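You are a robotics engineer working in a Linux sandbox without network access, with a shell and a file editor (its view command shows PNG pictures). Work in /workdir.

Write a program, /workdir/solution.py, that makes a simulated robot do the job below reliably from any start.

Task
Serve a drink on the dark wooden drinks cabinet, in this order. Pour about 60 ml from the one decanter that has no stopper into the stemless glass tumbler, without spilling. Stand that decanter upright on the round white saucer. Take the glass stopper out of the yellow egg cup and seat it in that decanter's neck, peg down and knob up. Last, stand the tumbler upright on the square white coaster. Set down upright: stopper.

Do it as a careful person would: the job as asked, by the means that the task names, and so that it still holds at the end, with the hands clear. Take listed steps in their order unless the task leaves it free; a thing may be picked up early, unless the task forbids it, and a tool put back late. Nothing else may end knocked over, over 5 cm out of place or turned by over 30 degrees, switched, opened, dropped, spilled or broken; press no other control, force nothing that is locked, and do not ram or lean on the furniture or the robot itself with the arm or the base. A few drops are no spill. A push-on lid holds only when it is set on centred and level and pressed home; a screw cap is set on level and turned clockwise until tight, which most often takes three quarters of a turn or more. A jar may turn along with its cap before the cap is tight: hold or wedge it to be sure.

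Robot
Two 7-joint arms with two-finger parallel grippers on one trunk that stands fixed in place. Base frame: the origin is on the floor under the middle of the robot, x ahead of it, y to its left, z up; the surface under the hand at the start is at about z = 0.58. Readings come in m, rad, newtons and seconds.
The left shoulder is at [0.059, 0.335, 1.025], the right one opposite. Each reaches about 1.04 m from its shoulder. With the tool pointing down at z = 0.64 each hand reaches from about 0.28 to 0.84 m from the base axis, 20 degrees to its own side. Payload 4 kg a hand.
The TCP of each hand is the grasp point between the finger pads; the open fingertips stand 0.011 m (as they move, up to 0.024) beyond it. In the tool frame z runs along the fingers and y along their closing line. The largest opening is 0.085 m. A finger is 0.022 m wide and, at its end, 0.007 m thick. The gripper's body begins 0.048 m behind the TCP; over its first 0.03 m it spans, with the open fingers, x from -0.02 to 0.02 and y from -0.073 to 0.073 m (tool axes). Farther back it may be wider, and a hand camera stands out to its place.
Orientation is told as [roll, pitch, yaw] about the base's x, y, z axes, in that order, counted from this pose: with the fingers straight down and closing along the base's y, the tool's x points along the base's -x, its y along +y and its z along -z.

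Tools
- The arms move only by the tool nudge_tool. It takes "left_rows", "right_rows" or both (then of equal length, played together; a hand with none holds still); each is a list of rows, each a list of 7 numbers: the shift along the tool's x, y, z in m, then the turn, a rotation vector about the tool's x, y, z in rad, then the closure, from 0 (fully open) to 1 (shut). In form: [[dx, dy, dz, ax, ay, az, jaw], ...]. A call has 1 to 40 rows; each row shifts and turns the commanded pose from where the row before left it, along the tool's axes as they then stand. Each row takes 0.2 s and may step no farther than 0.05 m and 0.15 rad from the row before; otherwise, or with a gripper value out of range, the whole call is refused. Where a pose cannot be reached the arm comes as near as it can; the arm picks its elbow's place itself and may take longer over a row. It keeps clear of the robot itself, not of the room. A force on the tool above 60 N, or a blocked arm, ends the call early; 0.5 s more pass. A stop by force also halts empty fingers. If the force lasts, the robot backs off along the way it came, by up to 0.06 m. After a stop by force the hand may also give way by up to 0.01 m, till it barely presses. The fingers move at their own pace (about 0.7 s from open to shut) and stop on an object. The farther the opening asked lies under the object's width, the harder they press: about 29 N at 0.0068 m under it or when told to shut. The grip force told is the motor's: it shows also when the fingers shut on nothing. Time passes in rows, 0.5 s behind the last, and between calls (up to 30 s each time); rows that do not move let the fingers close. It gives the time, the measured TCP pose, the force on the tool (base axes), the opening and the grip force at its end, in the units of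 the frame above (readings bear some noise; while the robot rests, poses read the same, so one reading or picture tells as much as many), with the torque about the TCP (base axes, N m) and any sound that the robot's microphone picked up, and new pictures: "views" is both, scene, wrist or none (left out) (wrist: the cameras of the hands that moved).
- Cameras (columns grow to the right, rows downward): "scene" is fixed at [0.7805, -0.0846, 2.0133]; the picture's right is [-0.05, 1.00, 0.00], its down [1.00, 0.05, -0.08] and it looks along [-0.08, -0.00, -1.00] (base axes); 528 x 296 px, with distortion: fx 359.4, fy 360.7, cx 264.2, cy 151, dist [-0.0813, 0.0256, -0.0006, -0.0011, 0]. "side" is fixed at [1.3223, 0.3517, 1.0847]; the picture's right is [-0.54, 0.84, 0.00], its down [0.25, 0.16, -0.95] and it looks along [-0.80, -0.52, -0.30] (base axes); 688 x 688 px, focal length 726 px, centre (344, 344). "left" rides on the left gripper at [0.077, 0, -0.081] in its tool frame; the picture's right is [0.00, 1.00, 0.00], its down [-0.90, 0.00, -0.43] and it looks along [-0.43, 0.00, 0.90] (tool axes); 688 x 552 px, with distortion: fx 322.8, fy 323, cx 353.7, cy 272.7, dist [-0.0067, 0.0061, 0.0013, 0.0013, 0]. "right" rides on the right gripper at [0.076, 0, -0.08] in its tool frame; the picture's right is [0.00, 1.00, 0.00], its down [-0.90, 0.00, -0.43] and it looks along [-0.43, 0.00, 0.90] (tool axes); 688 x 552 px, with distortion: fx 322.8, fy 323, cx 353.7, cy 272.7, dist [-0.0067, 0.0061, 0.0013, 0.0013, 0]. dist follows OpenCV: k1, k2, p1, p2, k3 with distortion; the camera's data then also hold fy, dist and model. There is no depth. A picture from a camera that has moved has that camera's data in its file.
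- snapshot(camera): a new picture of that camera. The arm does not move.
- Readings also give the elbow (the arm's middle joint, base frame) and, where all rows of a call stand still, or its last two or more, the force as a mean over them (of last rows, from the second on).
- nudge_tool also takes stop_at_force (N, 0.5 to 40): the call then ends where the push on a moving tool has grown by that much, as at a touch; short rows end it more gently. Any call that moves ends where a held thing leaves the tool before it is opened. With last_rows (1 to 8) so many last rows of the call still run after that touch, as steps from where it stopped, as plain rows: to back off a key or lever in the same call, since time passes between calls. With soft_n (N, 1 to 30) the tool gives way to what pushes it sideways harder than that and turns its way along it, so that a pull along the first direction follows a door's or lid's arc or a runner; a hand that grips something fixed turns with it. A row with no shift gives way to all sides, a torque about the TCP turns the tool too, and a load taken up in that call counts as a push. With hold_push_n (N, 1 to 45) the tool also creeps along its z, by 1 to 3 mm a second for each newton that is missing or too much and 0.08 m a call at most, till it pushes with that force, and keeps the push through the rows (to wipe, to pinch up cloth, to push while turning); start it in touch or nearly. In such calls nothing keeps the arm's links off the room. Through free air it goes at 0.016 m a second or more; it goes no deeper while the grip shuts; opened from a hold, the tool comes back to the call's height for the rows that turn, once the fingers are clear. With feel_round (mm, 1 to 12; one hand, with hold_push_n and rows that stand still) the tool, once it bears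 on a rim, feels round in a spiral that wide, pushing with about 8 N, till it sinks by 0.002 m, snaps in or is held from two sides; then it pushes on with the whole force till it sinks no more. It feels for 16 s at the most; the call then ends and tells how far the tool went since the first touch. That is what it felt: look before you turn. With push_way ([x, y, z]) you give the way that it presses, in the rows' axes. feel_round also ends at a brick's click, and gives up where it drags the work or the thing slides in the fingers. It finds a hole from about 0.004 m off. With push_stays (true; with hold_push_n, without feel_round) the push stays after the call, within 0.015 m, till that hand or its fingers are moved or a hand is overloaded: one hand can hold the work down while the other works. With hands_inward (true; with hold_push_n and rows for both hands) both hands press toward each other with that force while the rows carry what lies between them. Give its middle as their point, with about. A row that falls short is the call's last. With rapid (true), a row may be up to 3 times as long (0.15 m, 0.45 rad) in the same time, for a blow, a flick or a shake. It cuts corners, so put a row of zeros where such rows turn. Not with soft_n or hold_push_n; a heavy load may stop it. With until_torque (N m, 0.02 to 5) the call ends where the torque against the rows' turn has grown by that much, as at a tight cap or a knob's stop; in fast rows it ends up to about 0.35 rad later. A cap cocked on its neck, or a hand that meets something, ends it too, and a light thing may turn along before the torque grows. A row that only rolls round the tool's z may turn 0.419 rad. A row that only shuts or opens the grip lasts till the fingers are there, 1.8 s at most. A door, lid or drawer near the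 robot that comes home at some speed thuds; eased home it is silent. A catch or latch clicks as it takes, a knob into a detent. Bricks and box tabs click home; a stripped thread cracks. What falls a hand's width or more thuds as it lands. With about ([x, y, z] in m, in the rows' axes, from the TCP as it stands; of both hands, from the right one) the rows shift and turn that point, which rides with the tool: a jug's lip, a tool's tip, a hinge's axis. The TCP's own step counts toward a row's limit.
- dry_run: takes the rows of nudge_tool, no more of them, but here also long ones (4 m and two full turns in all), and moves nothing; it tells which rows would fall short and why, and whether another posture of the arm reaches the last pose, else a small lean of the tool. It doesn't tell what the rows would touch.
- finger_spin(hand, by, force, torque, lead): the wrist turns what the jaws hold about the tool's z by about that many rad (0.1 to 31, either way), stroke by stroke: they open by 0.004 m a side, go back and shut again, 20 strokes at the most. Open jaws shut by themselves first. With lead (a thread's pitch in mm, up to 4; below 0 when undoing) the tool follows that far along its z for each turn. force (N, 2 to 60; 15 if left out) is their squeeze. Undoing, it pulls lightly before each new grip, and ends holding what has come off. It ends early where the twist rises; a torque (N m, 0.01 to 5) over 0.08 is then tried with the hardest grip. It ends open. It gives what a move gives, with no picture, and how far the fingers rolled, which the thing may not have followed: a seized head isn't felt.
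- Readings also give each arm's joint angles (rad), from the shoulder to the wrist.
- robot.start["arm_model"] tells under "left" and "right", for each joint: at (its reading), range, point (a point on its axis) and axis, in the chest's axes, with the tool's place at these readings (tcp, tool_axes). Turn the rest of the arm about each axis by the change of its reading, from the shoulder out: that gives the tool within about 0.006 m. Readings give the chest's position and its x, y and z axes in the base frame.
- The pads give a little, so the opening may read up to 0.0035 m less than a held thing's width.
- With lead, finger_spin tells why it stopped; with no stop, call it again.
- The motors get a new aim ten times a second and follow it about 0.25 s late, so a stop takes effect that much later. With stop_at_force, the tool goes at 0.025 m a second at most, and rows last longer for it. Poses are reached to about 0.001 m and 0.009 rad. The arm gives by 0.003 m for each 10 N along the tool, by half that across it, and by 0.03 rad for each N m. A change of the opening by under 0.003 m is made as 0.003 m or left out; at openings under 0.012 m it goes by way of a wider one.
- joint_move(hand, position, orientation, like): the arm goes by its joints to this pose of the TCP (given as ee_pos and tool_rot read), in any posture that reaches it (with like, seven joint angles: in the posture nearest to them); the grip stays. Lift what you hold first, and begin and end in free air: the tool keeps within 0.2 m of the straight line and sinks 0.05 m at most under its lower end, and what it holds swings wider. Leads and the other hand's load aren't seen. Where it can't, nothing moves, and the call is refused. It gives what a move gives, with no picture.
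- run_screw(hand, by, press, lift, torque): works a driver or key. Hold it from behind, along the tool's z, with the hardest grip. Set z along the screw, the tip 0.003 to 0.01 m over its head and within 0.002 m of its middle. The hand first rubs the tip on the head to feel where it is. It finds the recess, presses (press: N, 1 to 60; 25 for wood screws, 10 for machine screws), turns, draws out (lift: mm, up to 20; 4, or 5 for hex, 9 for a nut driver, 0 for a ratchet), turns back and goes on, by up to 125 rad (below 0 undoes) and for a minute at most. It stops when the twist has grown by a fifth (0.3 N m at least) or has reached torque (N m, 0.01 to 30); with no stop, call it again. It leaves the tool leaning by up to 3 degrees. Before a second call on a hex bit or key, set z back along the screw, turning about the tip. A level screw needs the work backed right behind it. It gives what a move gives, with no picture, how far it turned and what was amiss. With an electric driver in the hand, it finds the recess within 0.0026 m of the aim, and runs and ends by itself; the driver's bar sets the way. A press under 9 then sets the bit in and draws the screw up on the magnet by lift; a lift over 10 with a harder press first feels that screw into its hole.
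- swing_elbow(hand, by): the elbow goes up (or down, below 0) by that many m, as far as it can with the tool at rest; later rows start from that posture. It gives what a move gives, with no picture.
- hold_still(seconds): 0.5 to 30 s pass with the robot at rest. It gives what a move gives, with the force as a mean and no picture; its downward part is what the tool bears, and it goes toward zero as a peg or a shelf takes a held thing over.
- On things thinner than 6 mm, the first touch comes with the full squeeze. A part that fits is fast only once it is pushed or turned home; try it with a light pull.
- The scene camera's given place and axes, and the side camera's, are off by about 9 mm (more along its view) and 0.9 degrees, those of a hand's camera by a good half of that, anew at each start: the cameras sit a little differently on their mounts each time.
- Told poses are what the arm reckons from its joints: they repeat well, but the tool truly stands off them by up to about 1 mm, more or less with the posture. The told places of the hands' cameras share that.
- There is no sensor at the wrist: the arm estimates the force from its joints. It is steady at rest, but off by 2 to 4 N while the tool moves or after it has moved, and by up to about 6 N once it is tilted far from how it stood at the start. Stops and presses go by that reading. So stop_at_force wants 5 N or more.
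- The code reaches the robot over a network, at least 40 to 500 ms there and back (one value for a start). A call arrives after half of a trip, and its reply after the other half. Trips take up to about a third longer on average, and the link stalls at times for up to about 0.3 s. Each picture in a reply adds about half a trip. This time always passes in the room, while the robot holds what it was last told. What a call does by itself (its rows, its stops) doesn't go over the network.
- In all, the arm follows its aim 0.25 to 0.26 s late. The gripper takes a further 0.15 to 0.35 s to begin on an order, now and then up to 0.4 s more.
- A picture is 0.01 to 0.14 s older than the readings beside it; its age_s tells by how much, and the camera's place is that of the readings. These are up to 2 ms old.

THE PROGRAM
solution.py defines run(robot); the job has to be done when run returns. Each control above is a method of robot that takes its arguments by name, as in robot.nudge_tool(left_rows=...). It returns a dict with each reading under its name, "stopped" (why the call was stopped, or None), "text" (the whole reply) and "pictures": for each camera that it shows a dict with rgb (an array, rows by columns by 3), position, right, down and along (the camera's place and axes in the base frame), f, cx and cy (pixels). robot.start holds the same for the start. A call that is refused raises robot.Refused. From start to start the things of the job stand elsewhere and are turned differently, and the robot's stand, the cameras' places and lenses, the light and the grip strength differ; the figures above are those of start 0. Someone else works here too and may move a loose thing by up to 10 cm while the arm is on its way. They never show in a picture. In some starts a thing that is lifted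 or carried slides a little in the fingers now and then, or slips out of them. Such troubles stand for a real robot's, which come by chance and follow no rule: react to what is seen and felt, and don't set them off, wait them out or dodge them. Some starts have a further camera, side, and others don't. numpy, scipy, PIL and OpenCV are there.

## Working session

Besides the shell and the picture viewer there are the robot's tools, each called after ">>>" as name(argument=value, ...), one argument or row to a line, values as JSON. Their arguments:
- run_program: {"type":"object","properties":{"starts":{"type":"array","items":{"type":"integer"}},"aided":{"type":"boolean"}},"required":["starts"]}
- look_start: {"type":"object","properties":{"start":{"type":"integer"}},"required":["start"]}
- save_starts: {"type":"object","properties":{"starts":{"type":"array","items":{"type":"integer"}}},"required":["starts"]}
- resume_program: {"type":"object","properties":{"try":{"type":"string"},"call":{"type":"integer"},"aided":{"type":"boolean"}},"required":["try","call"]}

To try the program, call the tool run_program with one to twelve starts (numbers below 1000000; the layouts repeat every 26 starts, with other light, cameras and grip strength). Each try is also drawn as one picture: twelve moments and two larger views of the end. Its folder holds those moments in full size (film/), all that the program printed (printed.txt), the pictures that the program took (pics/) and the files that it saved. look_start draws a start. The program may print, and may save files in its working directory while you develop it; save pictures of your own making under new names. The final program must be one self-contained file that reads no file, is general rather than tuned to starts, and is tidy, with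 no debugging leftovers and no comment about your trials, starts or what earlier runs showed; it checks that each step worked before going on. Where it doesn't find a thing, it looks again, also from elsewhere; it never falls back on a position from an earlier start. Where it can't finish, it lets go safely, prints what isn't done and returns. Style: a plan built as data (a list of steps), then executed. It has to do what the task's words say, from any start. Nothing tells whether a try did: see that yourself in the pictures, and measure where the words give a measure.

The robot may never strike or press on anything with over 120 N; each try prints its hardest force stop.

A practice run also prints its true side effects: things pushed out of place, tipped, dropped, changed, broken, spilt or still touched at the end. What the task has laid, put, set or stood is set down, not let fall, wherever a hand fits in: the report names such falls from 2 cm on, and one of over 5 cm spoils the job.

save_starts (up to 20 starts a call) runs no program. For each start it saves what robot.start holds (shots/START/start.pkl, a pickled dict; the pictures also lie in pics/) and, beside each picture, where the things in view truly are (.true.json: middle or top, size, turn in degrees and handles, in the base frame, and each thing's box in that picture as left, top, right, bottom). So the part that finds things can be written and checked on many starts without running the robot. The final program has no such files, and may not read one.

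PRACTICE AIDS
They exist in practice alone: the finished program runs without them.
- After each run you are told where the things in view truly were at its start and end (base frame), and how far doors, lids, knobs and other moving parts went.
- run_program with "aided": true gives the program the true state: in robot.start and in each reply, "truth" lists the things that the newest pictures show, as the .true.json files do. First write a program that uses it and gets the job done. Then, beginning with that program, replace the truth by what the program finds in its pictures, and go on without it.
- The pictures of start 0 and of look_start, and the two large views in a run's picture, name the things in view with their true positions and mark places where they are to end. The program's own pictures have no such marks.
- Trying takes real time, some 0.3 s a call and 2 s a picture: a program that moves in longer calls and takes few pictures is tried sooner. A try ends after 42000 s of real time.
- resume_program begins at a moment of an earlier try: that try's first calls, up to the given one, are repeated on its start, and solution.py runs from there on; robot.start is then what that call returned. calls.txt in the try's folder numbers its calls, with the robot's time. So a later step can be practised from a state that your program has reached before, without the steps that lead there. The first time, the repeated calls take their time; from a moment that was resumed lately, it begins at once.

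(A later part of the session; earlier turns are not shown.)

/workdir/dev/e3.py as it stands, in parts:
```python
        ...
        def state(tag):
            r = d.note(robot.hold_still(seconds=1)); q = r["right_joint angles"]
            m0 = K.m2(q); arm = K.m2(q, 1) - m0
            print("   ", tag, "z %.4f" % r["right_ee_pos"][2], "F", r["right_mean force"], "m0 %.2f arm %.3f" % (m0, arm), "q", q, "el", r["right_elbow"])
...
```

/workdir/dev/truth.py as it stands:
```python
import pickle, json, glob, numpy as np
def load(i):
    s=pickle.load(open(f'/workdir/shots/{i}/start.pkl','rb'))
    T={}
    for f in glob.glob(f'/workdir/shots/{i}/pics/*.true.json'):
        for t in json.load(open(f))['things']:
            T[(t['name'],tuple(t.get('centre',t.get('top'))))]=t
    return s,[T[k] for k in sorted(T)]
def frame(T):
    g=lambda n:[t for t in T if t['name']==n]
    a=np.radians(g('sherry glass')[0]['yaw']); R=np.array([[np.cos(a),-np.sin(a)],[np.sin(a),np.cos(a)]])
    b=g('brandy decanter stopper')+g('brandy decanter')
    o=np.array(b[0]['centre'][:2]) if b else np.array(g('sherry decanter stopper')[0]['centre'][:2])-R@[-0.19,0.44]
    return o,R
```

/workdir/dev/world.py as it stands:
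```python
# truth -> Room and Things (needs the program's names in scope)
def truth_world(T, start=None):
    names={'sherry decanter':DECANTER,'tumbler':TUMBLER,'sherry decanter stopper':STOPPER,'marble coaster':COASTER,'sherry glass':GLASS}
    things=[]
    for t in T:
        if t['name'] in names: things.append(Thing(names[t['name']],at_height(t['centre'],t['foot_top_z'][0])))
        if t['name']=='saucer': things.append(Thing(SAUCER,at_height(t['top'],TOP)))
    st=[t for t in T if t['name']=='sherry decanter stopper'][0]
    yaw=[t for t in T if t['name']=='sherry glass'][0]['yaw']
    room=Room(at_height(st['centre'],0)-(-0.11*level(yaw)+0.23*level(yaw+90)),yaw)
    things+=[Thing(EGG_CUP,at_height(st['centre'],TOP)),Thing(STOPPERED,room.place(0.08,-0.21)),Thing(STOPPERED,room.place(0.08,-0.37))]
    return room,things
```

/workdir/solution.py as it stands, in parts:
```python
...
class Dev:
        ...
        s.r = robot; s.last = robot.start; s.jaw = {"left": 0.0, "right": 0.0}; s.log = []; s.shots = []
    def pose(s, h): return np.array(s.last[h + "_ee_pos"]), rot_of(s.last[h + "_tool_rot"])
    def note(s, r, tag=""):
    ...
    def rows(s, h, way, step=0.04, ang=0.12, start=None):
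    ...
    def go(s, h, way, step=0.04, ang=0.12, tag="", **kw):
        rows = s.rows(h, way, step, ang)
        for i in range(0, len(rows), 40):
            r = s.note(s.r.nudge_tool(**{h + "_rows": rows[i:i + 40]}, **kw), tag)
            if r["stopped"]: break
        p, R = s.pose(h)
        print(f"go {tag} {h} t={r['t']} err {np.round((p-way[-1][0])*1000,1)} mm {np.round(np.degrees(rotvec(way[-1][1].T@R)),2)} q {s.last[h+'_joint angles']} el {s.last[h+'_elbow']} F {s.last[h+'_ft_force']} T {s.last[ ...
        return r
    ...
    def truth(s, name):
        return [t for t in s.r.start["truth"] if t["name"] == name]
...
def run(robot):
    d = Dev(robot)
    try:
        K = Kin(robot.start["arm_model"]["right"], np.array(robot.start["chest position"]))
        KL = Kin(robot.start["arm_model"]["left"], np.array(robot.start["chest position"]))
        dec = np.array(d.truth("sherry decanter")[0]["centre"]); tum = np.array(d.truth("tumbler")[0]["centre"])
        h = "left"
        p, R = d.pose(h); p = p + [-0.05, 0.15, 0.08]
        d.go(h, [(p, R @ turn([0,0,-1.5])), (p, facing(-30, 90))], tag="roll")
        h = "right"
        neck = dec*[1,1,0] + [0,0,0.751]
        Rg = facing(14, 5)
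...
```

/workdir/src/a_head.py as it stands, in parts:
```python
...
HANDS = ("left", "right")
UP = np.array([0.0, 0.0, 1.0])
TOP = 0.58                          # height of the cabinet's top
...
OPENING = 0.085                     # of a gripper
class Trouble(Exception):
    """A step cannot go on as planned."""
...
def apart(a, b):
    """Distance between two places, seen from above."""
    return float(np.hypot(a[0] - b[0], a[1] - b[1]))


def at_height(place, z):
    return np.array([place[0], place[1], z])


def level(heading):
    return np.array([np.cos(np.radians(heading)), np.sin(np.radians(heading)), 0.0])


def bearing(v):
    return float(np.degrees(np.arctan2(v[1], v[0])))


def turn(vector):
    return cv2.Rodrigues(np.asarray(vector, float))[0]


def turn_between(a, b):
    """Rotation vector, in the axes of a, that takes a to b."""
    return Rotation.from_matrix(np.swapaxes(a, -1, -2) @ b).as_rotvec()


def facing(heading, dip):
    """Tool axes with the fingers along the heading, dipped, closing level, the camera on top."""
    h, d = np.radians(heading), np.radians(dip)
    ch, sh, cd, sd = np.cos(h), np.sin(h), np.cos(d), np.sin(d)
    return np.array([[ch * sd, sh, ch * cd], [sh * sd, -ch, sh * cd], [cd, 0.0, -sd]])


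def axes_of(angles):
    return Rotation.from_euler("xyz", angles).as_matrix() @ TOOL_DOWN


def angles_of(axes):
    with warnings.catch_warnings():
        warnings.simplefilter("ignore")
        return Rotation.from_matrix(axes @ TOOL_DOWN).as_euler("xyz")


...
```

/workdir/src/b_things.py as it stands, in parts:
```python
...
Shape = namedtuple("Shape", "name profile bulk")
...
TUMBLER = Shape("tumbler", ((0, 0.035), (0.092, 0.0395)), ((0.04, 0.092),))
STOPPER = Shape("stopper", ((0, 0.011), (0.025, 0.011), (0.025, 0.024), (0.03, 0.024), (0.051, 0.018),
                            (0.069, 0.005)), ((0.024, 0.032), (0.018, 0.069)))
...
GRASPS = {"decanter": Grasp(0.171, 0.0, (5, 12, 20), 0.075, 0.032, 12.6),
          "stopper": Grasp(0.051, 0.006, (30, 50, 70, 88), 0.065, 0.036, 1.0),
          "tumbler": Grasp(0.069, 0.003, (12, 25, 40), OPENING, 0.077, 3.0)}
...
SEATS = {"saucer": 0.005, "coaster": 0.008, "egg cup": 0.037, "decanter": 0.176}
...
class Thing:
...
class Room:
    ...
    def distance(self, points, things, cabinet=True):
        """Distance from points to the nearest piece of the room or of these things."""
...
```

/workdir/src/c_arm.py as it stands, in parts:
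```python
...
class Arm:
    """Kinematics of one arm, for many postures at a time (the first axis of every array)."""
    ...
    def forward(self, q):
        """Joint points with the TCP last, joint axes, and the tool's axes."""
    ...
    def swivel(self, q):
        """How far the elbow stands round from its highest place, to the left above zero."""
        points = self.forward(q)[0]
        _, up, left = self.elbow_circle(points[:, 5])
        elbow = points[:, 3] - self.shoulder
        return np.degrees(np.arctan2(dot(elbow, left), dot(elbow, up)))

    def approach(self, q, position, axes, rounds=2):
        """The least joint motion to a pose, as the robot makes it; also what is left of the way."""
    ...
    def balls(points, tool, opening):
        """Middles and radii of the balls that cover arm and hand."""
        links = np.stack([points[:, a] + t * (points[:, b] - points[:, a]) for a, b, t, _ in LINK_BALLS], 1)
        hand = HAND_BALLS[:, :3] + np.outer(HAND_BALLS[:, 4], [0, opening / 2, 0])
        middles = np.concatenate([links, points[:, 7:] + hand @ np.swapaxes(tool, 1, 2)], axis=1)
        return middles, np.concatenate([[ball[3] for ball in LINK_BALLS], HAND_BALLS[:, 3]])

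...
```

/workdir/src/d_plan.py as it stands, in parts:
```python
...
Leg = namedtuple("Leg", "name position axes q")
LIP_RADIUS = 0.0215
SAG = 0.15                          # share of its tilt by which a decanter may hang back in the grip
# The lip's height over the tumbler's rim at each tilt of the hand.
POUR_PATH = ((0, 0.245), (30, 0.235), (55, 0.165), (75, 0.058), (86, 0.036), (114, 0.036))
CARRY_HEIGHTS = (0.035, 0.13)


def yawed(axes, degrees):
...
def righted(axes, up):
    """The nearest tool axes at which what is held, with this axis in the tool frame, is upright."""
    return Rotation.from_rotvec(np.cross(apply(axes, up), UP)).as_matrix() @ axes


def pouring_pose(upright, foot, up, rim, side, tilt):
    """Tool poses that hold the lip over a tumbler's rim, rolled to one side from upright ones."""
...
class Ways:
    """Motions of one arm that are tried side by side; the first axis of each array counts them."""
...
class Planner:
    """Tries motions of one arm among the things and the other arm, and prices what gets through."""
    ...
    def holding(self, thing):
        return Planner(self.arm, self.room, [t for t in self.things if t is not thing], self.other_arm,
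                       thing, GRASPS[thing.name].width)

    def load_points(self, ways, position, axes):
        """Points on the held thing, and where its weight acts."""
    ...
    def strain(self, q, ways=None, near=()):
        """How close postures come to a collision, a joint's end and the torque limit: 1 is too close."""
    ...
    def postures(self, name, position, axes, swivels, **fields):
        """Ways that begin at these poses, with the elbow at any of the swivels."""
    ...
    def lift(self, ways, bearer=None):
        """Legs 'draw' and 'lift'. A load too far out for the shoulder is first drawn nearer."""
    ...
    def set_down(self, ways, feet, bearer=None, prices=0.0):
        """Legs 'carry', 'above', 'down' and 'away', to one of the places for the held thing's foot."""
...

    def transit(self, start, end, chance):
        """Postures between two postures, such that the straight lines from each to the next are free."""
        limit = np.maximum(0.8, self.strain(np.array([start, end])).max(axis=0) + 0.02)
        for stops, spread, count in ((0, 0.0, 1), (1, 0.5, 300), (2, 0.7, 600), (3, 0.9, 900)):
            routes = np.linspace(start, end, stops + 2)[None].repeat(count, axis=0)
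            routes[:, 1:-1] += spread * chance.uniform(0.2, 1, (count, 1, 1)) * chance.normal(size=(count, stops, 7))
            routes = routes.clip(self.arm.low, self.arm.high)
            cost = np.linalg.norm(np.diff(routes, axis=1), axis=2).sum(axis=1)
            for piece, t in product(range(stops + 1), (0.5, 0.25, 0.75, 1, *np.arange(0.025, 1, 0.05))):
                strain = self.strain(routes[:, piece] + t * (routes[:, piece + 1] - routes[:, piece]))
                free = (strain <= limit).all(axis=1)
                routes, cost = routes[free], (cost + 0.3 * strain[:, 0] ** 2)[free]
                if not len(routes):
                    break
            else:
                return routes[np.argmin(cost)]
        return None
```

View /tmp/o.png

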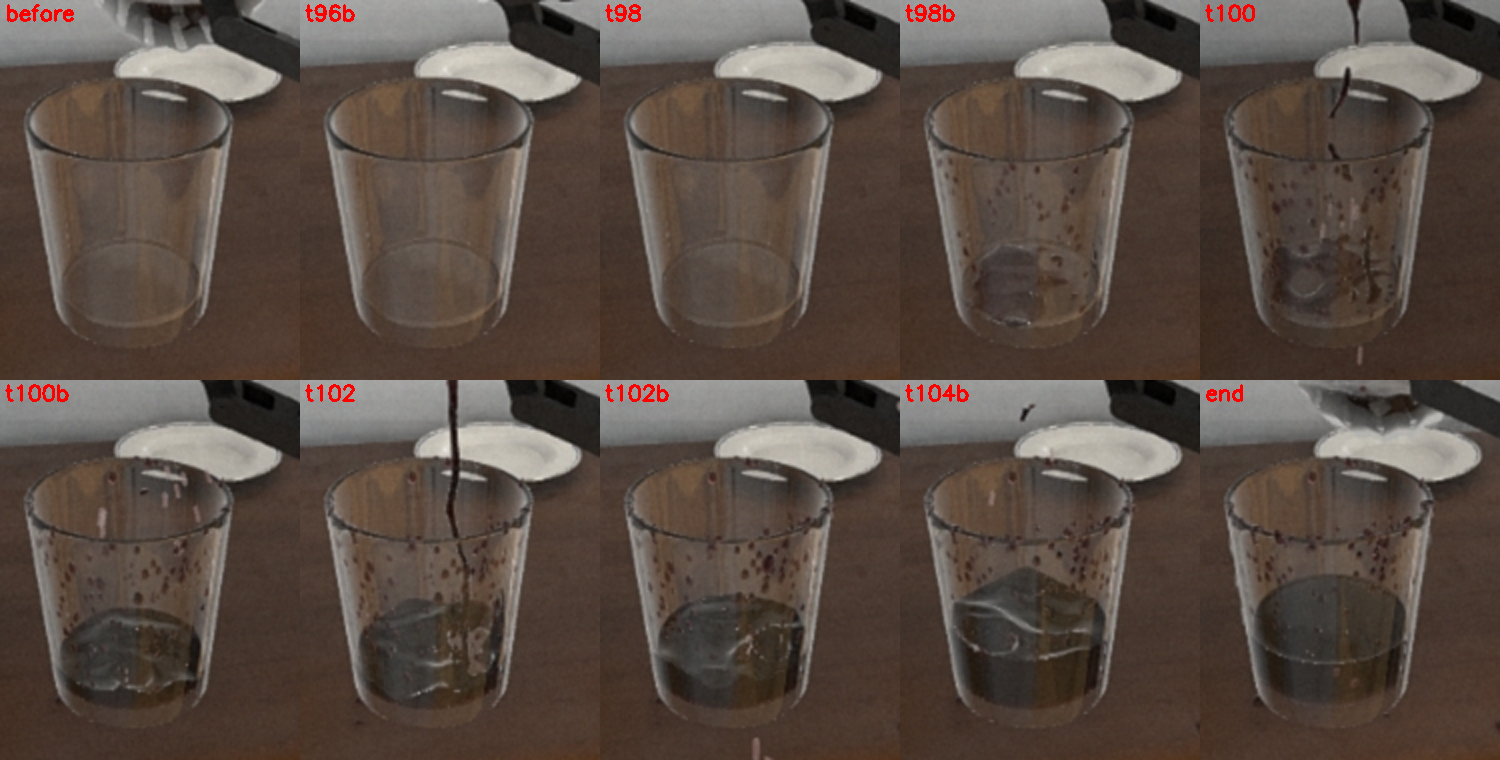

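```bash
cd /workdir && python3 - <<'E'
s=open('src/d_plan.py').read()
s=s.replace('''    def transit(self, start, end, chance):''','''    def swept(self, ways):
        """Balls along the legs of the first of these ways."""
        corners = np.array([leg.q[0] for leg in ways.legs])
        q = np.vstack([corners[:1]] + [np.linspace(a, b, 2 + int(np.abs(b - a).max() / 0.15))[1:]
                                       for a, b in zip(corners, corners[1:])])
        return self.body(q, ways[np.zeros(len(q), int)])

    def body(self, q, ways=None):
        """Balls that cover the arm and its load in all these postures."""
        points, _, tool = self.arm.forward(q)
        middles, radii = self.arm.balls(points, tool, self.opening)
        if self.held:
            load = self.load_points(ways, points[:, 7], tool)[0].reshape(len(q), 4, -1, 3)
            middles = np.concatenate([middles, load.mean(axis=2)], axis=1)
            radii = np.concatenate([radii, np.linalg.norm(load[0, :, 0] - load[0].mean(axis=1), axis=1)])
        return middles.reshape(-1, 3), np.tile(radii, len(q))

    def views(self, target, dips, distances, subjects=(), hiders=None):
        """Ways with one leg, 'view': the hand's camera looks at the target past whatever may hide it."""
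        outward = bearing(target - self.arm.shoulder)
        cameras = [(facing(outward + a, dip), far) for a, dip, far in product(range(-90, 91, 15), dips, distances)]
        eyes = np.array([target - far * axes[:, 2] for axes, far in cameras])
        sight = eyes[:, None] + np.linspace(0.1, 0.9, 17)[:, None] * (target - eyes)[:, None]
        middles, radii = self.other_arm if hiders is None else hiders
        past = np.minimum(self.room.distance(sight, [t for t in self.things if t not in subjects], cabinet=False),
                          (np.linalg.norm(sight[:, :, None] - middles, axis=3) - radii).min(axis=2)).min(axis=1)
        axes = np.array([axes for axes, _ in cameras]) @ turn([0, CAMERA_LEAN, 0])
        cost = 30 * np.maximum(0.05 - past, 0) + 3 * (np.array([far for _, far in cameras]) - distances[0])
        free = past > 0.012
        return self.postures("view", (eyes - axes @ CAMERA_AT)[free], axes[free], range(-90, 91, 30), cost=cost[free])

    def transit(self, start, end, chance):''')
s=s.replace('''CARRY_HEIGHTS = (0.035, 0.13)
''','''CARRY_HEIGHTS = (0.035, 0.13)
CAMERA_AT, CAMERA_LEAN = np.array([0.0765, 0.0, -0.081]), 0.444
''')
open('src/d_plan.py','w').write(s)
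E
cat > src/g_hands.py <<'E'


# ------------------------------------------------------------------------------------ the controls

ROW_TIME = 0.2


class Hands:
    """The robot's controls, in the base frame, and its newest readings."""

    def __init__(self, robot):
        self.robot, self.readings = robot, dict(robot.start)
        self.arms = {hand: Arm(robot.start["arm_model"][hand], np.array(robot.start["chest position"])) for hand in HANDS}
        self.closure = dict.fromkeys(HANDS, 0.0)

    def call(self, control, **arguments):
        try:
            reply = getattr(self.robot, control)(**arguments)
        except self.robot.Refused as refusal:
            raise Trouble(f"{control} was refused: {refusal}") from None
        self.readings.update(reply)
        return reply

    def joints(self, hand):
        return np.array(self.readings[hand + "_joint angles"])

    def pose(self, hand):
        return np.array(self.readings[hand + "_ee_pos"]), axes_of(self.readings[hand + "_tool_rot"])

    def width(self, hand):
        return self.readings[hand + "_gripper_width"]

    def wait(self, seconds):
        self.call("hold_still", seconds=seconds)

    def grip(self, hand, opening):
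        self.closure[hand] = float(np.clip(1 - opening / OPENING, 0, 1))
        self.call("nudge_tool", **{hand + "_rows": [[0.0] * 6 + [self.closure[hand]]]})

    def trace(self, hand, poses, **options):
        """One row to each of the poses. Tells why the robot stopped early, if it did."""
        (position, axes), rows = self.pose(hand), []
        for next_position, next_axes in poses:
            rows.append([*map(float, (next_position - position) @ axes), *map(float, turn_between(axes, next_axes)),
                         self.closure[hand]])
            position, axes = next_position, next_axes
        return self.call("nudge_tool", **{hand + "_rows": rows}, **options)["stopped"]

    def line(self, hand, position, axes, speed):
        """Poses on a straight line from where the tool is, with a soft start and end."""
        start, start_axes = self.pose(hand)
        spin = turn_between(start_axes, axes)
        count = 1 + int(max(np.linalg.norm(position - start), 0.25 * np.linalg.norm(spin)) / (speed * ROW_TIME))
        shares = (1 - np.cos(np.linspace(0, np.pi, min(count, 39) + 2)[1:])) / 2
        return [(start + t * (position - start), start_axes @ turn(t * spin)) for t in shares]

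    def glide(self, hand, position, axes, speed=0.08, slack=0.02):
        """Move the tool straight to a pose."""
        stopped = self.trace(hand, self.line(hand, position, axes, speed))
        if stopped or np.linalg.norm(self.pose(hand)[0] - position) > slack:
            raise Trouble(f"the {hand} hand did not get there: {stopped or 'it fell short'}")

    def touch(self, hand, position, axes, force, speed=0.02):
        """Move the tool straight toward a pose, and tell whether it met something on the way."""
        return bool(self.trace(hand, self.line(hand, position, axes, speed), stop_at_force=force))

    def swing(self, hand, route):
        """Take the empty hand through these postures, in pieces so short that it keeps to the line."""
        for start, end in zip(route, route[1:]):
            for q in np.linspace(start, end, 2 + int(np.abs(end - start)[:6].max() / 0.9))[1:]:
                position, axes = self.arms[hand].pose(q)
                reply = self.call("joint_move", hand=hand, position=position.tolist(),
                                  orientation=angles_of(axes).tolist(), like=q.tolist())
                if reply["stopped"] or np.abs(self.joints(hand) - q).max() > 0.15:
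                    raise Trouble(f"the {hand} arm did not get there: {reply['stopped'] or 'it took another posture'}")

    def picture(self, camera):
        picture = self.call("snapshot", camera=camera)["pictures"][camera]
        return dict(picture, camera=camera)
E
cat > src/h_job.py <<'E'


# ------------------------------------------------------------------------------------ the job

NOBODY = (np.array([[-5.0, 0.0, 0.0]]), np.zeros(1))        # balls of an arm that is out of the way
DETOUR = 3.5                                                # price of setting a thing down on the way


@dataclass
class Hold:
    hand: str
    thing: Thing
    foot: np.ndarray                # in the tool frame
    up: np.ndarray
    width: float
    bearer: Thing                   # what it was taken from, while it is still there
    lifted: bool = False


class Moved(Trouble):
    """A thing is not where it was when the motion was planned."""


def other(hand):
    return HANDS[hand == "left"]


def joined(*balls):
    return tuple(np.concatenate(part) for part in zip(*balls))


class Job:
    def __init__(self, robot):
        self.hands = Hands(robot)
        self.eyes = Eyes(self.hands)
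        self.chance = np.random.default_rng(0)
        self.room, self.things, self.hold = None, [], None
        self.poured = 0.0

    # ---- what is known

    def thing(self, name):
        return next(t for t in self.things if t.name == name)

    def bearer_of(self, thing):
        """The thing that this one stands on, or None for the cabinet."""
        below = [t for t in self.things if t is not thing and t.name in SEATS and apart(t.foot, thing.foot) < 0.03
                 and t.foot[2] < thing.foot[2] - 0.002]
        return max(below, key=lambda t: t.foot[2], default=None)

    def seat(self, bearer):
        return bearer.foot + SEATS[bearer.name] * UP

    def planner(self, hand, others=NOBODY, things=None):
        things = self.things if things is None else things
        if self.hold:
            things = [t for t in things if t is not self.hold.thing or not self.hold.lifted]
        planner = Planner(self.hands.arms[hand], self.room, things, others, opening=self.hands.width(hand))
        return planner.holding(self.hold.thing) if self.hold and self.hold.hand == hand else planner

    def present(self, hand):
        """The one way that consists of staying as the arm is."""
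        q, (position, axes) = self.hands.joints(hand), self.hands.pose(hand)
        held = (self.hold.foot, self.hold.up) if self.hold and self.hold.hand == hand else (UP, UP)
        arrays = [np.array([a]) for a in (q, position, axes, *held, 0.0, 0.0)]
        return Ways(*arrays, legs=(Leg("now", arrays[1], arrays[2], arrays[0]),))

    def body(self, hand):
        now = self.present(hand)
        return self.planner(hand).body(now.q, now)

    def free_spots(self, thing, count):
        """Open places on the cabinet that both arms get to best, and a price for each."""
        radius = thing.shape.bulk[0][0]
        spots = self.room.spots(0.03, radius + 0.025)
        gap = self.room.distance(spots + 0.004 * UP, [t for t in self.things if t is not thing], cabinet=False) - radius
        reach = np.sort([np.linalg.norm((spots - arm.shoulder)[:, :2], axis=1) for arm in self.hands.arms.values()], axis=0)
        prices = 10 * np.maximum(reach[1] - 0.72, 0) + 10 * np.maximum(reach[0] - 0.68, 0) + 25 * np.maximum(0.06 - gap, 0)
        prices += self.chance.uniform(0, 0.2, len(spots))
        chosen = []
        for i in np.argsort(prices):
            if gap[i] > 0.02 and len(chosen) < count and all(apart(spots[i], spots[j]) > 0.055 for j in chosen):
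                chosen.append(i)
        return spots[chosen].reshape(-1, 3), prices[chosen] - min(prices[chosen], default=0)

    # ---- moving an empty hand

    def travel(self, hand, ways):
        """Take an empty hand to the first leg of the best of these ways that it can get to; returns that way."""
        planner, start = self.planner(hand, self.body(other(hand))), self.hands.joints(hand)
        ways = replace(ways, cost=ways.cost + 0.15 * np.linalg.norm(ways.legs[0].q - start, axis=1)).best(6)
        for i, goal in enumerate(ways.legs[0].q):
            route = planner.transit(start, goal, self.chance)
            if route is not None:
                self.hands.swing(hand, route)
                return ways[[i]]
        raise Trouble(f"no free path for the {hand} hand")

    def park(self, hand, clear_of=NOBODY):
        """Raise an empty hand near its own shoulder."""
        planner = self.planner(hand, joined(self.body(other(hand)), clear_of))
        side = 1 if hand == "left" else -1
        places = list(product((-30, 0, 30, 60), (0.4, 0.5), (0.0, 0.15)))
        position = np.array([planner.arm.shoulder + far * level(side * a) + z * UP for a, far, z in places])
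        axes = np.array([facing(side * a, 60) for a, _, _ in places])
        self.travel(hand, planner.postures("park", position, axes, (-30, 0, 30)))

    def watch(self, hand, target, subjects, clear_of, hiders=None, dips=(35, 45, 55), distances=(0.33, 0.4, 0.48)):
        """Put an empty hand where it sees a place and is clear of the other arm's motion. Tells if it could."""
        planner = self.planner(hand, joined(self.body(other(hand)), clear_of))
        views = planner.views(target, dips, distances, subjects, hiders)
        if len(views):
            self.travel(hand, views)
        else:
            self.park(hand, clear_of)
        return len(views) > 0

    # ---- looking

    def survey(self):
        """Find the cabinet, then look along it with both hands and find what stands on it."""
        self.room = self.room or self.eyes.find_cabinet()
        unknown = Shape("unknown", (), ((0.2, 0.26),))
        self.things = [Thing(unknown, self.room.place(0, v)) for v in np.arange(-0.4, 0.41, 0.1)]
        pictures = []
        for v_left, v_right in ((0.3, -0.25), (0.1, 0.0), (-0.1, 0.25)):
            for hand, v in zip(HANDS, (v_left, v_right)):
                planner = self.planner(hand, self.body(other(hand)))
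                views = planner.views(self.room.place(0, v), (50, 60, 70), (0.48, 0.55), self.things)
                if len(views):
                    self.travel(hand, views)
                    pictures.append(self.hands.picture(hand))
        self.room, self.things = self.eyes.find_all(pictures)

    def confirm(self, thing, cameras, tolerance=0.012):
        """Look whether a thing is still in its place, and correct that place."""
        before = thing.foot.copy()
        self.eyes.find_again(thing, self.things, [self.hands.picture(camera) for camera in cameras])
        if apart(before, thing.foot) > tolerance:
            raise Moved(f"the {thing.name} has moved")
        return thing.foot - before

    # ---- taking and setting down

    def fetching(self, hand, thing, things=None):
        """A planner that holds the thing, and the ways up to having it lifted."""
        planner, bearer = self.planner(hand, things=things), self.bearer_of(thing)
        if self.hold:
            now = self.present(hand)
            return planner, now if self.hold.lifted else planner.lift(now, self.hold.bearer)
        return planner.holding(thing), planner.holding(thing).lift(planner.grasp(thing, bearer).best(250), bearer)

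    def able(self):
        return (self.hold.hand,) if self.hold else HANDS

    def take(self, hand, thing, ways):
        """Grasp a thing as one of these ways begins."""
        grasp, ways = GRASPS[thing.name], ways.best(40)
        planner = self.planner(hand)
        best = replace(ways[[0]], legs=ways[[0]].legs[:2])
        watched = self.watch(other(hand), thing.foot + 0.5 * thing.height * UP, (thing, self.bearer_of(thing)), planner.swept(best))
        cameras = HANDS if watched else (hand,)
        self.hands.grip(hand, grasp.opening)
        way = self.travel(hand, ways[[0]])
        _, position, axes, _ = (a[0] for a in way.leg("grasp"))
        position = position + self.confirm(thing, cameras)
        self.hands.glide(hand, position - 0.05 * axes[:, 2], axes)
        position = position + self.confirm(thing, cameras, 0.006)
        self.hands.glide(hand, position - 0.045 * axes[:, 2], axes)
        met = self.hands.touch(hand, position, axes, force=10)
        if not met:
            self.hands.grip(hand, 0.0)
        if met or abs(self.hands.width(hand) - grasp.width) > 0.006:
            self.let_go(hand, grasp.opening)
            raise Trouble(f"the {thing.name} did not come between the fingers")
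        position, axes = self.hands.pose(hand)
        self.hold = Hold(hand, thing, (thing.foot - position) @ axes, UP @ axes, self.hands.width(hand), self.bearer_of(thing))
        self.eyes.see_in_hand(self.hold, self.hands.picture(hand))

    def let_go(self, hand, opening):
        """Open the fingers and draw them back."""
        self.hands.grip(hand, opening)
        self.hold = None
        position, axes = self.hands.pose(hand)
        self.hands.glide(hand, position - 0.10 * axes[:, 2], axes, speed=0.05)

    def carry(self, way, *names):
        """Move the held thing along these legs of a way, and make sure that it stays in the hand."""
        hold = self.hold
        for leg in way.legs:
            if leg.name in names and (np.linalg.norm(leg.position[0] - self.hands.pose(hold.hand)[0]) > 0.003 or leg.name in ("above", "over")):
                self.hands.glide(hold.hand, leg.position[0], leg.axes[0], speed=0.025 if leg.name == "draw" else 0.07)
                self.check_hold()
        hold.lifted = True

    def check_hold(self):
        hold = self.hold
        if self.hands.width(hold.hand) < hold.width - 0.008:
            self.let_go(hold.hand, GRASPS[hold.thing.name].opening)
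            raise Trouble(f"the {hold.thing.name} slipped out of the fingers")

    def put(self, way, bearer):
        """Set the held thing down as a way has it, on a bearer or on the cabinet."""
        hand, thing = self.hold.hand, self.hold.thing
        planner, down = self.planner(hand), way.leg("down")
        place = down.position[0] + down.axes[0] @ way.foot[0]
        hiders = planner.body(way.leg("above").q, way)
        watched = self.watch(other(hand), place + 0.01 * UP, (bearer, thing), planner.swept(way), hiders=(hiders[0][:-4], hiders[1][:-4]))
        cameras = (other(hand),) if watched else ("scene",)
        if bearer:
            place = place + self.confirm(bearer, cameras)
        self.carry(way, "draw", "lift", "carry", "above")
        if bearer:
            place = place + self.confirm(bearer, cameras)
        self.eyes.see_in_hand(self.hold, self.hands.picture(hand))
        for rise in (0.015, 0.008):
            axes = righted(self.hands.pose(hand)[1], self.hold.up)
            position = place - axes @ self.hold.foot
            self.hands.glide(hand, position + rise * UP, axes, speed=0.04)
        self.hands.picture(other(hand))
        met = self.hands.touch(hand, position - 0.008 * UP, axes, force=6, speed=0.008)
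        self.check_hold()
        print("touch", thing.name, met, np.round((self.hands.pose(hand)[0] - position) * 1000, 1), self.hands.readings[hand + "_ft_force"])
        thing.foot = place
        self.let_go(hand, GRASPS[thing.name].opening)
        self.confirm(thing, HANDS if watched else (hand,))

    def move(self, thing, bearer, feet=None):
        """Bring a thing onto a bearer, or to one of some places; where no hand can, to a place between the hands."""
        while True:
            options = []
            for hand in self.able():
                planner, ways = self.fetching(hand, thing)
                goals = [(feet if bearer is None else np.array([self.seat(bearer)]), 0.0, bearer)]
                if bearer and thing.shape is not STOPPER:
                    spots, prices = self.free_spots(thing, 5)
                    goals.append((spots, prices + 2 * DETOUR, None))
                for places, prices, on in goals:
                    found = planner.set_down(ways.best(60), places, on, prices)
                    if len(found):
                        options.append((found.cost.min(), hand, found, on))
            if not options:
                raise Trouble(f"no way to move the {thing.name}")
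            cost, hand, ways, on = min(options, key=lambda option: option[0])
            print("move", thing.name, hand, "on", on and on.name, round(cost, 2))
            if self.hold:
                return self.put(ways.best(1), on)
            self.take(hand, thing, ways)

    def stand(self, thing, on):
        """Stand a thing on another one."""
        thing, bearer = self.thing(thing), self.thing(on)
        if self.hold and self.hold.thing is not thing:
            self.move(self.hold.thing, None, self.free_spots(self.hold.thing, 5)[0])
        for _ in range(3):
            self.move(thing, bearer)
            if self.bearer_of(thing) is bearer and apart(thing.foot, bearer.foot) < 0.012:
                return
        raise Trouble(f"the {thing.name} does not stand on the {bearer.name}")

    # ---- pouring

    def pouring(self, tumbler, things):
        """The best way to pour into a tumbler and go on from there, as (cost, hand, ways), or None."""
        decanter, saucer, options = self.thing("decanter"), self.thing("saucer"), []
        for hand in self.able():
            planner, ways = self.fetching(hand, decanter, things)
            ways = planner.pour(ways.best(80), tumbler).best(60)
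            found = planner.set_down(ways, np.array([self.seat(saucer)]), saucer)
            if not len(found) or found.cost.min() > ways.cost.min() + DETOUR + 0.5:
                spots, prices = self.free_spots(decanter, 4)
                found = planner.set_down(ways, spots, None, prices + DETOUR) if not len(found) else found
            if len(found):
                options.append((found.cost.min(), hand, found))
        return min(options, key=lambda option: option[0], default=None)

    def make_room(self, plan):
        """Move the tumbler to where the pouring goes much better, if there is such a place. Tells if it did."""
        tumbler, options = self.thing("tumbler"), []
        for spot, price in zip(*self.free_spots(tumbler, 6)):
            moved = Thing(TUMBLER, spot)
            option = self.pouring(moved, [moved if t is tumbler else t for t in self.things])
            if option and (plan is None or option[0] + DETOUR < plan[0]):
                options.append((option[0] + price, spot))
        if options:
            self.move(tumbler, None, np.array([min(options, key=lambda option: option[0])[1]]))
        return bool(options)

    def pour(self, ml):
        """Pour from the open decanter into the tumbler."""
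        decanter, tumbler = self.thing("decanter"), self.thing("tumbler")
        if self.hold and self.hold.thing is not decanter:
            self.move(self.hold.thing, None, self.free_spots(self.hold.thing, 5)[0])
        while True:
            plan = self.pouring(tumbler, self.things)
            print("pour plan", plan and (round(plan[0], 2), plan[1], [leg.name for leg in plan[2].legs]))
            if not self.hold and (plan is None or plan[0] > DETOUR + 2) and self.make_room(plan):
                continue
            if plan is None:
                self.move(decanter, None, self.free_spots(decanter, 5)[0])
                raise Trouble("no way to pour from where the things stood")
            _, hand, ways = plan
            if self.hold:
                break
            self.take(hand, decanter, ways)
        way, planner = ways.best(1), self.planner(hand)
        names = [leg.name for leg in way.legs]
        way = replace(way, legs=way.legs[:names.index("carry")])
        hiders = planner.body(np.array([leg.q[0] for leg in way.legs[-2:]]), way[[0, 0]])
        if not self.watch(other(hand), tumbler.foot + 0.03 * UP, (tumbler,), planner.swept(way), hiders, (25, 32, 40), (0.27, 0.32, 0.38)):
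            raise Trouble("the free hand cannot watch the tumbler")
        self.confirm(tumbler, (other(hand),))
        self.carry(way, "draw", "lift", "rise", "over")
        self.confirm(tumbler, (other(hand),))
        self.eyes.see_in_hand(self.hold, self.hands.picture(hand))
        over, last = way.leg("over"), way.legs[-1]
        side = -np.sign(np.cross(over.axes[0] @ way.up[0], last.axes[0] @ way.up[0]) @ over.axes[0][:, 2])
        upright = righted(over.axes[0], self.hold.up)
        self.tilt = 0.0

        def tip(tilt, speed):
            count = min(40, 1 + int(abs(tilt - self.tilt) / (speed * ROW_TIME)))
            shares = (1 - np.cos(np.linspace(0, np.pi, count + 1)[1:])) / 2
            rim = tumbler.foot + tumbler.height * UP
            stopped = self.hands.trace(hand, [pouring_pose(upright, self.hold.foot, self.hold.up, rim, side, t)
                                              for t in self.tilt + shares * (tilt - self.tilt)])
            self.tilt = tilt
            if stopped:
                raise Trouble(f"the pouring hand was stopped: {stopped}")

        try:
            tip(55, 12)
            self.confirm(tumbler, (other(hand),))
            tip(78, 8)
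            self.meter(tip, hand, tumbler, ml)
        finally:
            tip(min(self.tilt, 55), 12)
            tip(0, 12)
        self.check_hold()

    def meter(self, tip, hand, tumbler, ml):
        gauge = self.eyes.gauge(tumbler, self.hands.picture(other(hand)))
        self.hands.picture(hand)
        onset = None
        while self.tilt < 113:
            tip(self.tilt + (1.5 if onset is None else 1.0), 3)
            self.hands.wait(1.0 if onset is None else 3)
            seen = gauge(self.hands.picture(other(hand)))
            print("tilt", self.tilt, round(seen, 3), self.hands.width(hand))
            if onset is None and seen > 0.05:
                onset = self.tilt
                self.hands.picture(hand)
            if onset and self.tilt >= onset + 4:
                break
        tip(self.tilt - 5, 8)
        for _ in range(3):
            self.hands.picture(other(hand))
            self.hands.wait(1.0)

    def finish(self):
        """Take the hands away."""
        for hand in HANDS:
            self.park(hand)


Step = namedtuple("Step", "text action arguments")
PLAN = [
    Step("find the things on the cabinet", Job.survey, {}),
    Step("pour about 60 ml into the tumbler", Job.pour, dict(ml=60)),
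    Step("stand the decanter on the saucer", Job.stand, dict(thing="decanter", on="saucer")),
    Step("seat the stopper in the decanter", Job.stand, dict(thing="stopper", on="decanter")),
    Step("stand the tumbler on the coaster", Job.stand, dict(thing="tumbler", on="coaster")),
    Step("take the hands clear", Job.finish, {}),
]


def run(robot):
    job = Job(robot)
    for number, step in enumerate(PLAN):
        for _ in range(5):
            try:
                step.action(job, **step.arguments)
                print("done:", step.text)
                break
            except Trouble as trouble:
                print(f"{step.text}: {trouble}")
        else:
            print("not done:", "; ".join(step.text for step in PLAN[number:]))
            return
E
cat > dev/truth_eyes.py <<'E'


class Eyes:
    def __init__(self, hands):
        self.hands = hands
    def known(self):
        return self.hands.robot.known
    def find_cabinet(self):
        return truth_world(self.known())[0]
    def find_all(self, pictures):
        return truth_world(self.known())
    def find_again(self, thing, things, pictures):
        names = {'decanter': 'sherry decanter', 'tumbler': 'tumbler', 'stopper': 'sherry decanter stopper', 'coaster': 'marble coaster', 'saucer': 'saucer'}
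        t = [t for t in self.known() if t['name'] == names[thing.name]][0]
        thing.foot = at_height(t['top'], TOP) if 'top' in t else at_height(t['centre'], t['foot_top_z'][0])
        if thing.name == 'stopper' and thing.foot[2] < 0.65:
            [t for t in things if t.name == 'egg cup'][0].foot = at_height(thing.foot, TOP)
    def see_in_hand(self, hold, picture):
        names = {'decanter': 'sherry decanter', 'tumbler': 'tumbler', 'stopper': 'sherry decanter stopper'}
        t = [t for t in self.known() if t['name'] == names[hold.thing.name]][0]
        p, R = self.hands.pose(hold.hand)
        centre = (np.array(t['centre']) - p) @ R
        print('in hand', hold.thing.name, 'shift', np.round(1000 * (centre - hold.foot - hold.up * hold.thing.height / 2), 1), 'tilt', t['tilt'], 'w', self.hands.width(hold.hand), self.hands.readings[hold.hand + '_grip_force'])
    def gauge(self, tumbler, picture):
        import cv2
        d = tumbler.foot + 0.02 * UP - picture['position']; z = d @ picture['along']
        u, v = int(picture['cx'] + picture['f'] * (d @ picture['right']) / z), int(picture['cy'] + picture['f'] * (d @ picture['down']) / z)
        r = int(0.03 * picture['f'] / z)
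        crop = lambda p: cv2.blur(p['rgb'][v - r:v + r, u - r:u + r, 0].astype(float), (3, 3))
        ref = crop(picture)
        def seen(p):
            ratio = crop(p) / ref
            return float(np.mean(ratio / np.percentile(ratio, 80) < 0.8))
        return seen
E
cat > dev/logger.py <<'E'


import pickle, time, traceback
class Logged:
    """dev only: keeps replies, pictures and truth"""
    def __init__(s, robot):
        s.r = robot; s.start = robot.start; s.Refused = robot.Refused; s.log = []; s.shots = []; s.known = []; s.state = {}
        s.keep('start', {}, robot.start)
    def keep(s, name, kw, r):
        s.state.update({k: v for k, v in r.items() if k not in ('pictures', 'truth', 'text')})
        T = r.get('truth') or []
        names = {t['name'] for t in T if t['name'] != 'sherry glass'}
        new = [t for t in T if t['name'] == 'sherry glass']
        s.known = [t for t in s.known if t['name'] not in names and not (t['name'] == 'sherry glass' and any(apart(t['centre'], n['centre']) < 0.03 for n in new))] + list(T)
        import inspect
        tag = '/'.join(f.function for f in inspect.stack(0)[2:9] if f.function not in ('call', 'f', '<listcomp>', 'run', 'picture', 'trace', 'plain_run', '<module>'))
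        s.log.append((name, tag, kw, {k: v for k, v in r.items() if k not in ('pictures',)}))
        for c, p in (r.get('pictures') or {}).items():
            s.shots.append(dict(p, rgb=cv2.imencode('.png', p['rgb'])[1], camera=c, tag=tag, call=len(s.log) - 1, truth=T, known=list(s.known), state=dict(s.state)))
        if r.get('stopped') and 'stop_at_force' not in kw: print('STOPPED', tag, r['stopped'])
    def __getattr__(s, name):
        def f(**kw):
            r = getattr(s.r, name)(**kw); s.keep(name, kw, r); return r
        return f
plain_run = run
def run(robot):
    L = Logged(robot)
    try:
        plain_run(L)
    except Exception:
        traceback.print_exc(file=__import__('sys').stdout)
    finally:
        print('calls', len(L.log), 'pictures', len(L.shots), 't', L.state['t'], 'cpu', round(time.process_time()))
        pickle.dump(dict(log=L.log, shots=L.shots), open('dump.pkl', 'wb'))
E
cat > dev/build.sh <<'E'
#!/bin/bash
cd /workdir
case $1 in
 truth) cat src/a_head.py src/b_things.py src/c_arm.py src/d_plan.py dev/world.py dev/truth_eyes.py src/g_hands.py src/h_job.py dev/logger.py > solution.py;;
 dev) cat src/[a-h]_*.py dev/logger.py > solution.py;;
 final) cat src/[a-h]_*.py > solution.py;;
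esac
python3 -c "import ast;ast.parse(open('/workdir/solution.py').read())" && wc -l solution.py
E
chmod +x dev/build.sh; dev/build.sh truth
cat > dev/fake.py <<'E'
# kinematic stand-in robot for testing the job logic with truth eyes
import sys, copy, numpy as np
sys.path.insert(0,'/workdir/dev'); import truth
src=open('/workdir/solution.py').read().split('import pickle, time, traceback')[0]
exec(src)
class Fake:
    class Refused(Exception): pass
    def __init__(s,i):
        s.start,s.known=truth.load(i); s.known=copy.deepcopy(s.known)
        s.arms={h:Arm(s.start['arm_model'][h],np.array(s.start['chest position'])) for h in HANDS}
        s.q={h:np.array(s.start[h+'_joint angles']) for h in HANDS}; s.w=dict.fromkeys(HANDS,0.085); s.held=None; s.n=0
    def reply(s,stopped=None):
        r=dict(stopped=stopped); s.n+=1
        for h in HANDS:
            p,R=s.arms[h].pose(s.q[h]); r.update({h+'_ee_pos':p,h+'_tool_rot':angles_of(R),h+'_joint angles':s.q[h],h+'_gripper_width':s.w[h],h+'_ft_force':0,h+'_grip_force':0})
        return r
    def hold_still(s,seconds): return s.reply()
    def snapshot(s,camera): return dict(pictures={camera:{}})
    def joint_move(s,hand,position,orientation,like): s.q[hand]=np.array(like); return s.reply()
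    def nudge_tool(s,left_rows=None,right_rows=None,stop_at_force=None):
        h='left' if left_rows else 'right'; rows=left_rows or right_rows; assert len(rows)<=40
        p,R=s.arms[h].pose(s.q[h])
        for r in rows:
            assert np.linalg.norm(r[:3])<=0.05 and np.linalg.norm(r[3:6])<=0.15,r
            p=p+R@r[:3]; R=R@turn(r[3:6]); s.q[h]=s.arms[h].approach(s.q[h][None],p[None],R[None],4)[0][0]
            if s.held and s.held[0]==h:
                t=s.held[1]; t['centre']=p+R@s.held[2]; t['foot_top_z']=[t['centre'][2]-t['size'][2]/2,0]
                if stop_at_force and len(rows)>1: break
            if r[6]==1 and not s.held:
                for t in s.known:
                    n={'sherry decanter':'decanter','tumbler':'tumbler','sherry decanter stopper':'stopper'}.get(t['name'])
                    if n and apart(t['centre'],p)<0.015 and abs(t['foot_top_z'][0]+GRASPS[n].height-p[2])<0.015: s.held=(h,t,(np.array(t['centre'])-p)@R); s.w[h]=GRASPS[n].width
            elif r[6]<1:
                if s.held and s.held[0]==h: s.held[1]['foot_top_z'][0]-=0.008; s.held=None
                s.w[h]=0.085*(1-r[6])
        return s.reply('touch' if stop_at_force and s.held else None)
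Eyes.see_in_hand=lambda *a:None
Job.meter=lambda self,tip,*a:tip(105,10)
import time,builtins
for i in [int(a) for a in sys.argv[1:]] or range(26):
    out=[]; print=lambda *a:out.append(' '.join(map(str,a)))
    f=Fake(i); t=time.time(); run(f)
    print=builtins.print
    print(i,f.n,round(time.time()-t),' | '.join(o.split('[')[0] for o in out if not o.startswith(('touch','done'))),flush=True)
E
timeout 570 python3 dev/fake.py 0 2 3 7 2>&1 | tail -20
```

```text
1111 solution.py
0 23 3 pour plan (np.float64(3.37), 'right',  | pour plan (np.float64(3.14), 'right',  | pour about 60 ml into the tumbler: the free hand cannot watch the tumbler | pour plan (np.float64(3.14), 'right',  | pour about 60 ml into the tumbler: the free hand cannot watch the tumbler | pour plan (np.float64(3.14), 'right',  | pour about 60 ml into the tumbler: the free hand cannot watch the tumbler | pour plan (np.float64(3.14), 'right',  | pour about 60 ml into the tumbler: the free hand cannot watch the tumbler | pour plan (np.float64(3.14), 'right',  | pour about 60 ml into the tumbler: the free hand cannot watch the tumbler | not done: pour about 60 ml into the tumbler; stand the decanter on the saucer; seat the stopper in the decanter; stand the tumbler on the coaster; take the hands clear
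2 26 3 pour plan (np.float64(1.26), 'left',  | pour plan (np.float64(1.1), 'left',  | pour about 60 ml into the tumbler: the free hand cannot watch the tumbler | pour plan (np.float64(1.1), 'left',  | pour about 60 ml into the tumbler: the free hand cannot watch the tumbler | pour plan (np.float64(1.1), 'left',  | pour about 60 ml into the tumbler: the free hand cannot watch the tumbler | pour plan (np.float64(1.1), 'left',  | pour about 60 ml into the tumbler: the free hand cannot watch the tumbler | pour plan (np.float64(1.1), 'left',  | pour about 60 ml into the tumbler: the free hand cannot watch the tumbler | not done: pour about 60 ml into the tumbler; stand the decanter on the saucer; seat the stopper in the decanter; stand the tumbler on the coaster; take the hands clear
3 265 52 pour plan (np.float64(7.27), 'left',  | pour plan (np.float64(6.92), 'left',  | move decanter left on None 7.64 | move decanter left on None 7.25 | move decanter left on None 7.17 | move decanter left on None 7.25 | move decanter left on None 7.17 | stand the decanter on the saucer: the decanter does not stand on the saucer | move decanter left on None 7.25 | move decanter left on None 7.17 | move decanter left on None 7.25 | move decanter left on None 7.17 | move decanter left on None 7.25 | move decanter left on None 7.17 | stand the decanter on the saucer: the decanter does not stand on the saucer | move decanter left on None 7.25 | move decanter left on None 7.17 | move decanter left on None 7.25 | move decanter left on None 7.17 | move decanter left on None 7.25 | move decanter left on None 7.17 | stand the decanter on the saucer: the decanter does not stand on the saucer | move decanter left on None 7.25 | move decanter left on None 7.17 | move decanter left on None 7.25 | move decanter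 left on None 7.17 | move decanter left on None 7.25 | move decanter left on None 7.17 | stand the decanter on the saucer: the decanter does not stand on the saucer | move decanter left on None 7.25 | move decanter left on None 7.17 | move decanter left on None 7.25 | move decanter left on None 7.17 | move decanter left on None 7.25 | move decanter left on None 7.17 | stand the decanter on the saucer: the decanter does not stand on the saucer | not done: stand the decanter on the saucer; seat the stopper in the decanter; stand the tumbler on the coaster; take the hands clear
7 279 57 pour plan None | move tumbler right on None 0.72 | move tumbler right on None 0.58 | pour plan (np.float64(8.63), 'left',  | pour plan (np.float64(8.32), 'left',  | move decanter left on None 7.66 | move decanter left on None 7.28 | move decanter left on None 7.18 | move decanter left on None 7.29 | move decanter left on None 7.17 | stand the decanter on the saucer: the decanter does not stand on the saucer | move decanter left on None 7.29 | move decanter left on None 7.17 | move decanter left on None 7.28 | move decanter left on None 7.17 | move decanter left on None 7.28 | move decanter left on None 7.17 | stand the decanter on the saucer: the decanter does not stand on the saucer | move decanter left on None 7.29 | move decanter left on None 7.17 | move decanter left on None 7.28 | move decanter left on None 7.17 | move decanter left on None 7.29 | move decanter left on None 7.17 | stand the decanter on the saucer: the decanter does not stand on the saucer | move decanter left on None 7.28 | move decanter left on None 7.17 | move decanter left on None 7.29 | move decanter left on None 7.17 | move decanter left on None 7.29 | move decanter left on None 7.17 | stand the decanter on the saucer: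 the decanter does not stand on the saucer | move decanter left on None 7.28 | move decanter left on None 7.17 | move decanter left on None 7.28 | move decanter left on None 7.17 | move decanter left on None 7.29 | move decanter left on None 7.17 | stand the decanter on the saucer: the decanter does not stand on the saucer | not done: stand the decanter on the saucer; seat the stopper in the decanter; stand the tumbler on the coaster; take the hands clear
```

```bash
cd /workdir && cat > /tmp/t2.py <<'E'
import sys,time; sys.path.insert(0,'dev')
import truth
for f in ('src/a_head.py','src/b_things.py','src/c_arm.py','src/d_plan.py','dev/world.py'): exec(open(f).read())
for i in (3,7):
    s,T=truth.load(i); room,things=truth_world(T); g={t.name:t for t in things}
    h='right'
    arm=Arm(s['arm_model'][h],np.array(s['chest position']))
    other=(np.array([[-1.,0,0]]),np.array([0.01]))
    P=Planner(arm,room,things,other)
    print('saucer',(g['saucer'].foot-room.middle)@room.axes.T)
    g['decanter'].foot=g['saucer'].foot+0.005*UP
    w=P.grasp(g['decanter'],g['saucer']); print(len(w))
    if len(w):
        w=w.best(8)
        for k in range(len(w)): print(np.round(w.q[k],2),round(bearing(w.axes[k][:,2])-room.heading),np.round(w.up[k],2),np.round(arm.swivel(w.q[[k]])),np.round(P.strain(w.q[[k]],near=(g['decanter'],)),2))
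    for uv in [(-0.1,0.1),(-0.05,0.12),(0,0.15),(-0.12,0.05),(0.05,0.15),(0.1,0.15)]:
        g['decanter'].foot=room.place(*uv)
        H=P.holding(g['decanter']); w=P.grasp(g['decanter']); n=[len(w)]; w=H.lift(w.best(250)); n.append(len(w))
        f=H.set_down(w.best(60),np.array([g['saucer'].foot+0.005*UP]),g['saucer']); n.append(len(f))
        f=H.set_down(w.best(400),np.array([g['saucer'].foot+0.005*UP]),g['saucer']); n.append(len(f))
        print(uv,n,f.cost.min() if len(f) else None)
E
python3 /tmp/t2.py
```

```text
saucer [ 0.1198097  -0.06627774  0.58      ]
350
[ 0.61  1.41  0.09  1.58 -1.27 -1.35  0.12] 8 [ 1.    0.   -0.09] [5.] [[0.08 0.   0.  ]]
[ 0.62  1.42  0.09  1.47 -1.41 -1.35  0.23] 2 [ 1.    0.   -0.09] [4.] [[0. 0. 0.]]
[ 0.59  1.32  0.09  1.64 -1.27 -1.22  0.15] 8 [ 0.98  0.   -0.21] [4.] [[0.08 0.   0.  ]]
[ 0.63  1.44  0.08  1.35 -1.53 -1.38  0.35] -4 [ 1.    0.   -0.09] [3.] [[0. 0. 0.]]
[ 0.61  1.34  0.08  1.53 -1.42 -1.23  0.27] 2 [ 0.98  0.   -0.21] [3.] [[0. 0. 0.]]
[ 0.56  1.22  0.08  1.68 -1.28 -1.08  0.22] 8 [ 0.94  0.   -0.34] [3.] [[0.08 0.   0.  ]]
[ 0.61  1.36  0.08  1.41 -1.56 -1.26  0.38] -4 [ 0.98  0.   -0.21] [3.] [[0. 0. 0.]]
[ 0.58  1.24  0.07  1.57 -1.45 -1.09  0.33] 2 [ 0.94  0.   -0.34] [3.] [[0. 0. 0.]]
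(-0.1, 0.1) [566, 4976, 549, 3258] 2.30392298327803
(-0.05, 0.12) [707, 4954, 508, 3179] 2.3228889019785286
(0, 0.15) [857, 3441, 461, 3043] 0.6982461108659168
(-0.12, 0.05) [372, 1954, 516, 3158] 2.2993395150940503
(0.05, 0.15) [841, 4270, 462, 2895] 0.6530368225461161
(0.1, 0.15) [788, 3598, 506, 3181] 0.737875779073811
saucer [ 0.1297092  -0.03516504  0.58      ]
505
[ 0.35  1.22  0.05  1.72 -0.74 -1.04  0.1 ] 24 [ 0.94  0.   -0.34] [2.] [[0. 0. 0.]]
[ 0.37  1.31  0.07  1.7  -0.74 -1.22  0.04] 24 [ 0.98  0.   -0.21] [3.] [[0. 0. 0.]]
[ 0.44  1.41  0.08  1.57 -0.92 -1.32  0.08] 18 [ 1.    0.   -0.09] [4.] [[0. 0. 0.]]
[ 0.42  1.32  0.07  1.62 -0.92 -1.18  0.12] 18 [ 0.98  0.   -0.21] [3.] [[0. 0. 0.]]
[ 0.4   1.23  0.06  1.65 -0.94 -1.01  0.19] 18 [ 0.94  0.   -0.34] [2.] [[0. 0. 0.]]
[ 0.48  1.42  0.08  1.48 -1.08 -1.3   0.18] 12 [ 1.    0.   -0.09] [3.] [[0. 0. 0.]]
[ 0.39  1.4   0.08  1.65 -0.75 -1.36  0.01] 24 [ 1.    0.   -0.09] [4.] [[0.03 0.   0.  ]]
[ 0.53  1.24  0.32  1.73 -0.77 -0.88 -0.1 ] 24 [ 0.94  0.   -0.34] [17.] [[0. 0. 0.]]
(-0.1, 0.1) [794, 4984, 615, 3688] 0.5688727765167452
(-0.05, 0.12) [902, 4876, 552, 3876] 0.5973746179546012
(0, 0.15) [970, 4320, 526, 3500] 0.6898513537136641
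(-0.12, 0.05) [623, 4929, 654, 3798] 0.59873735228314
(0.05, 0.15) [882, 3659, 585, 3605] 1.0122558489644855
(0.1, 0.15) [734, 2439, 583, 3568] 1.1286888509293835
```

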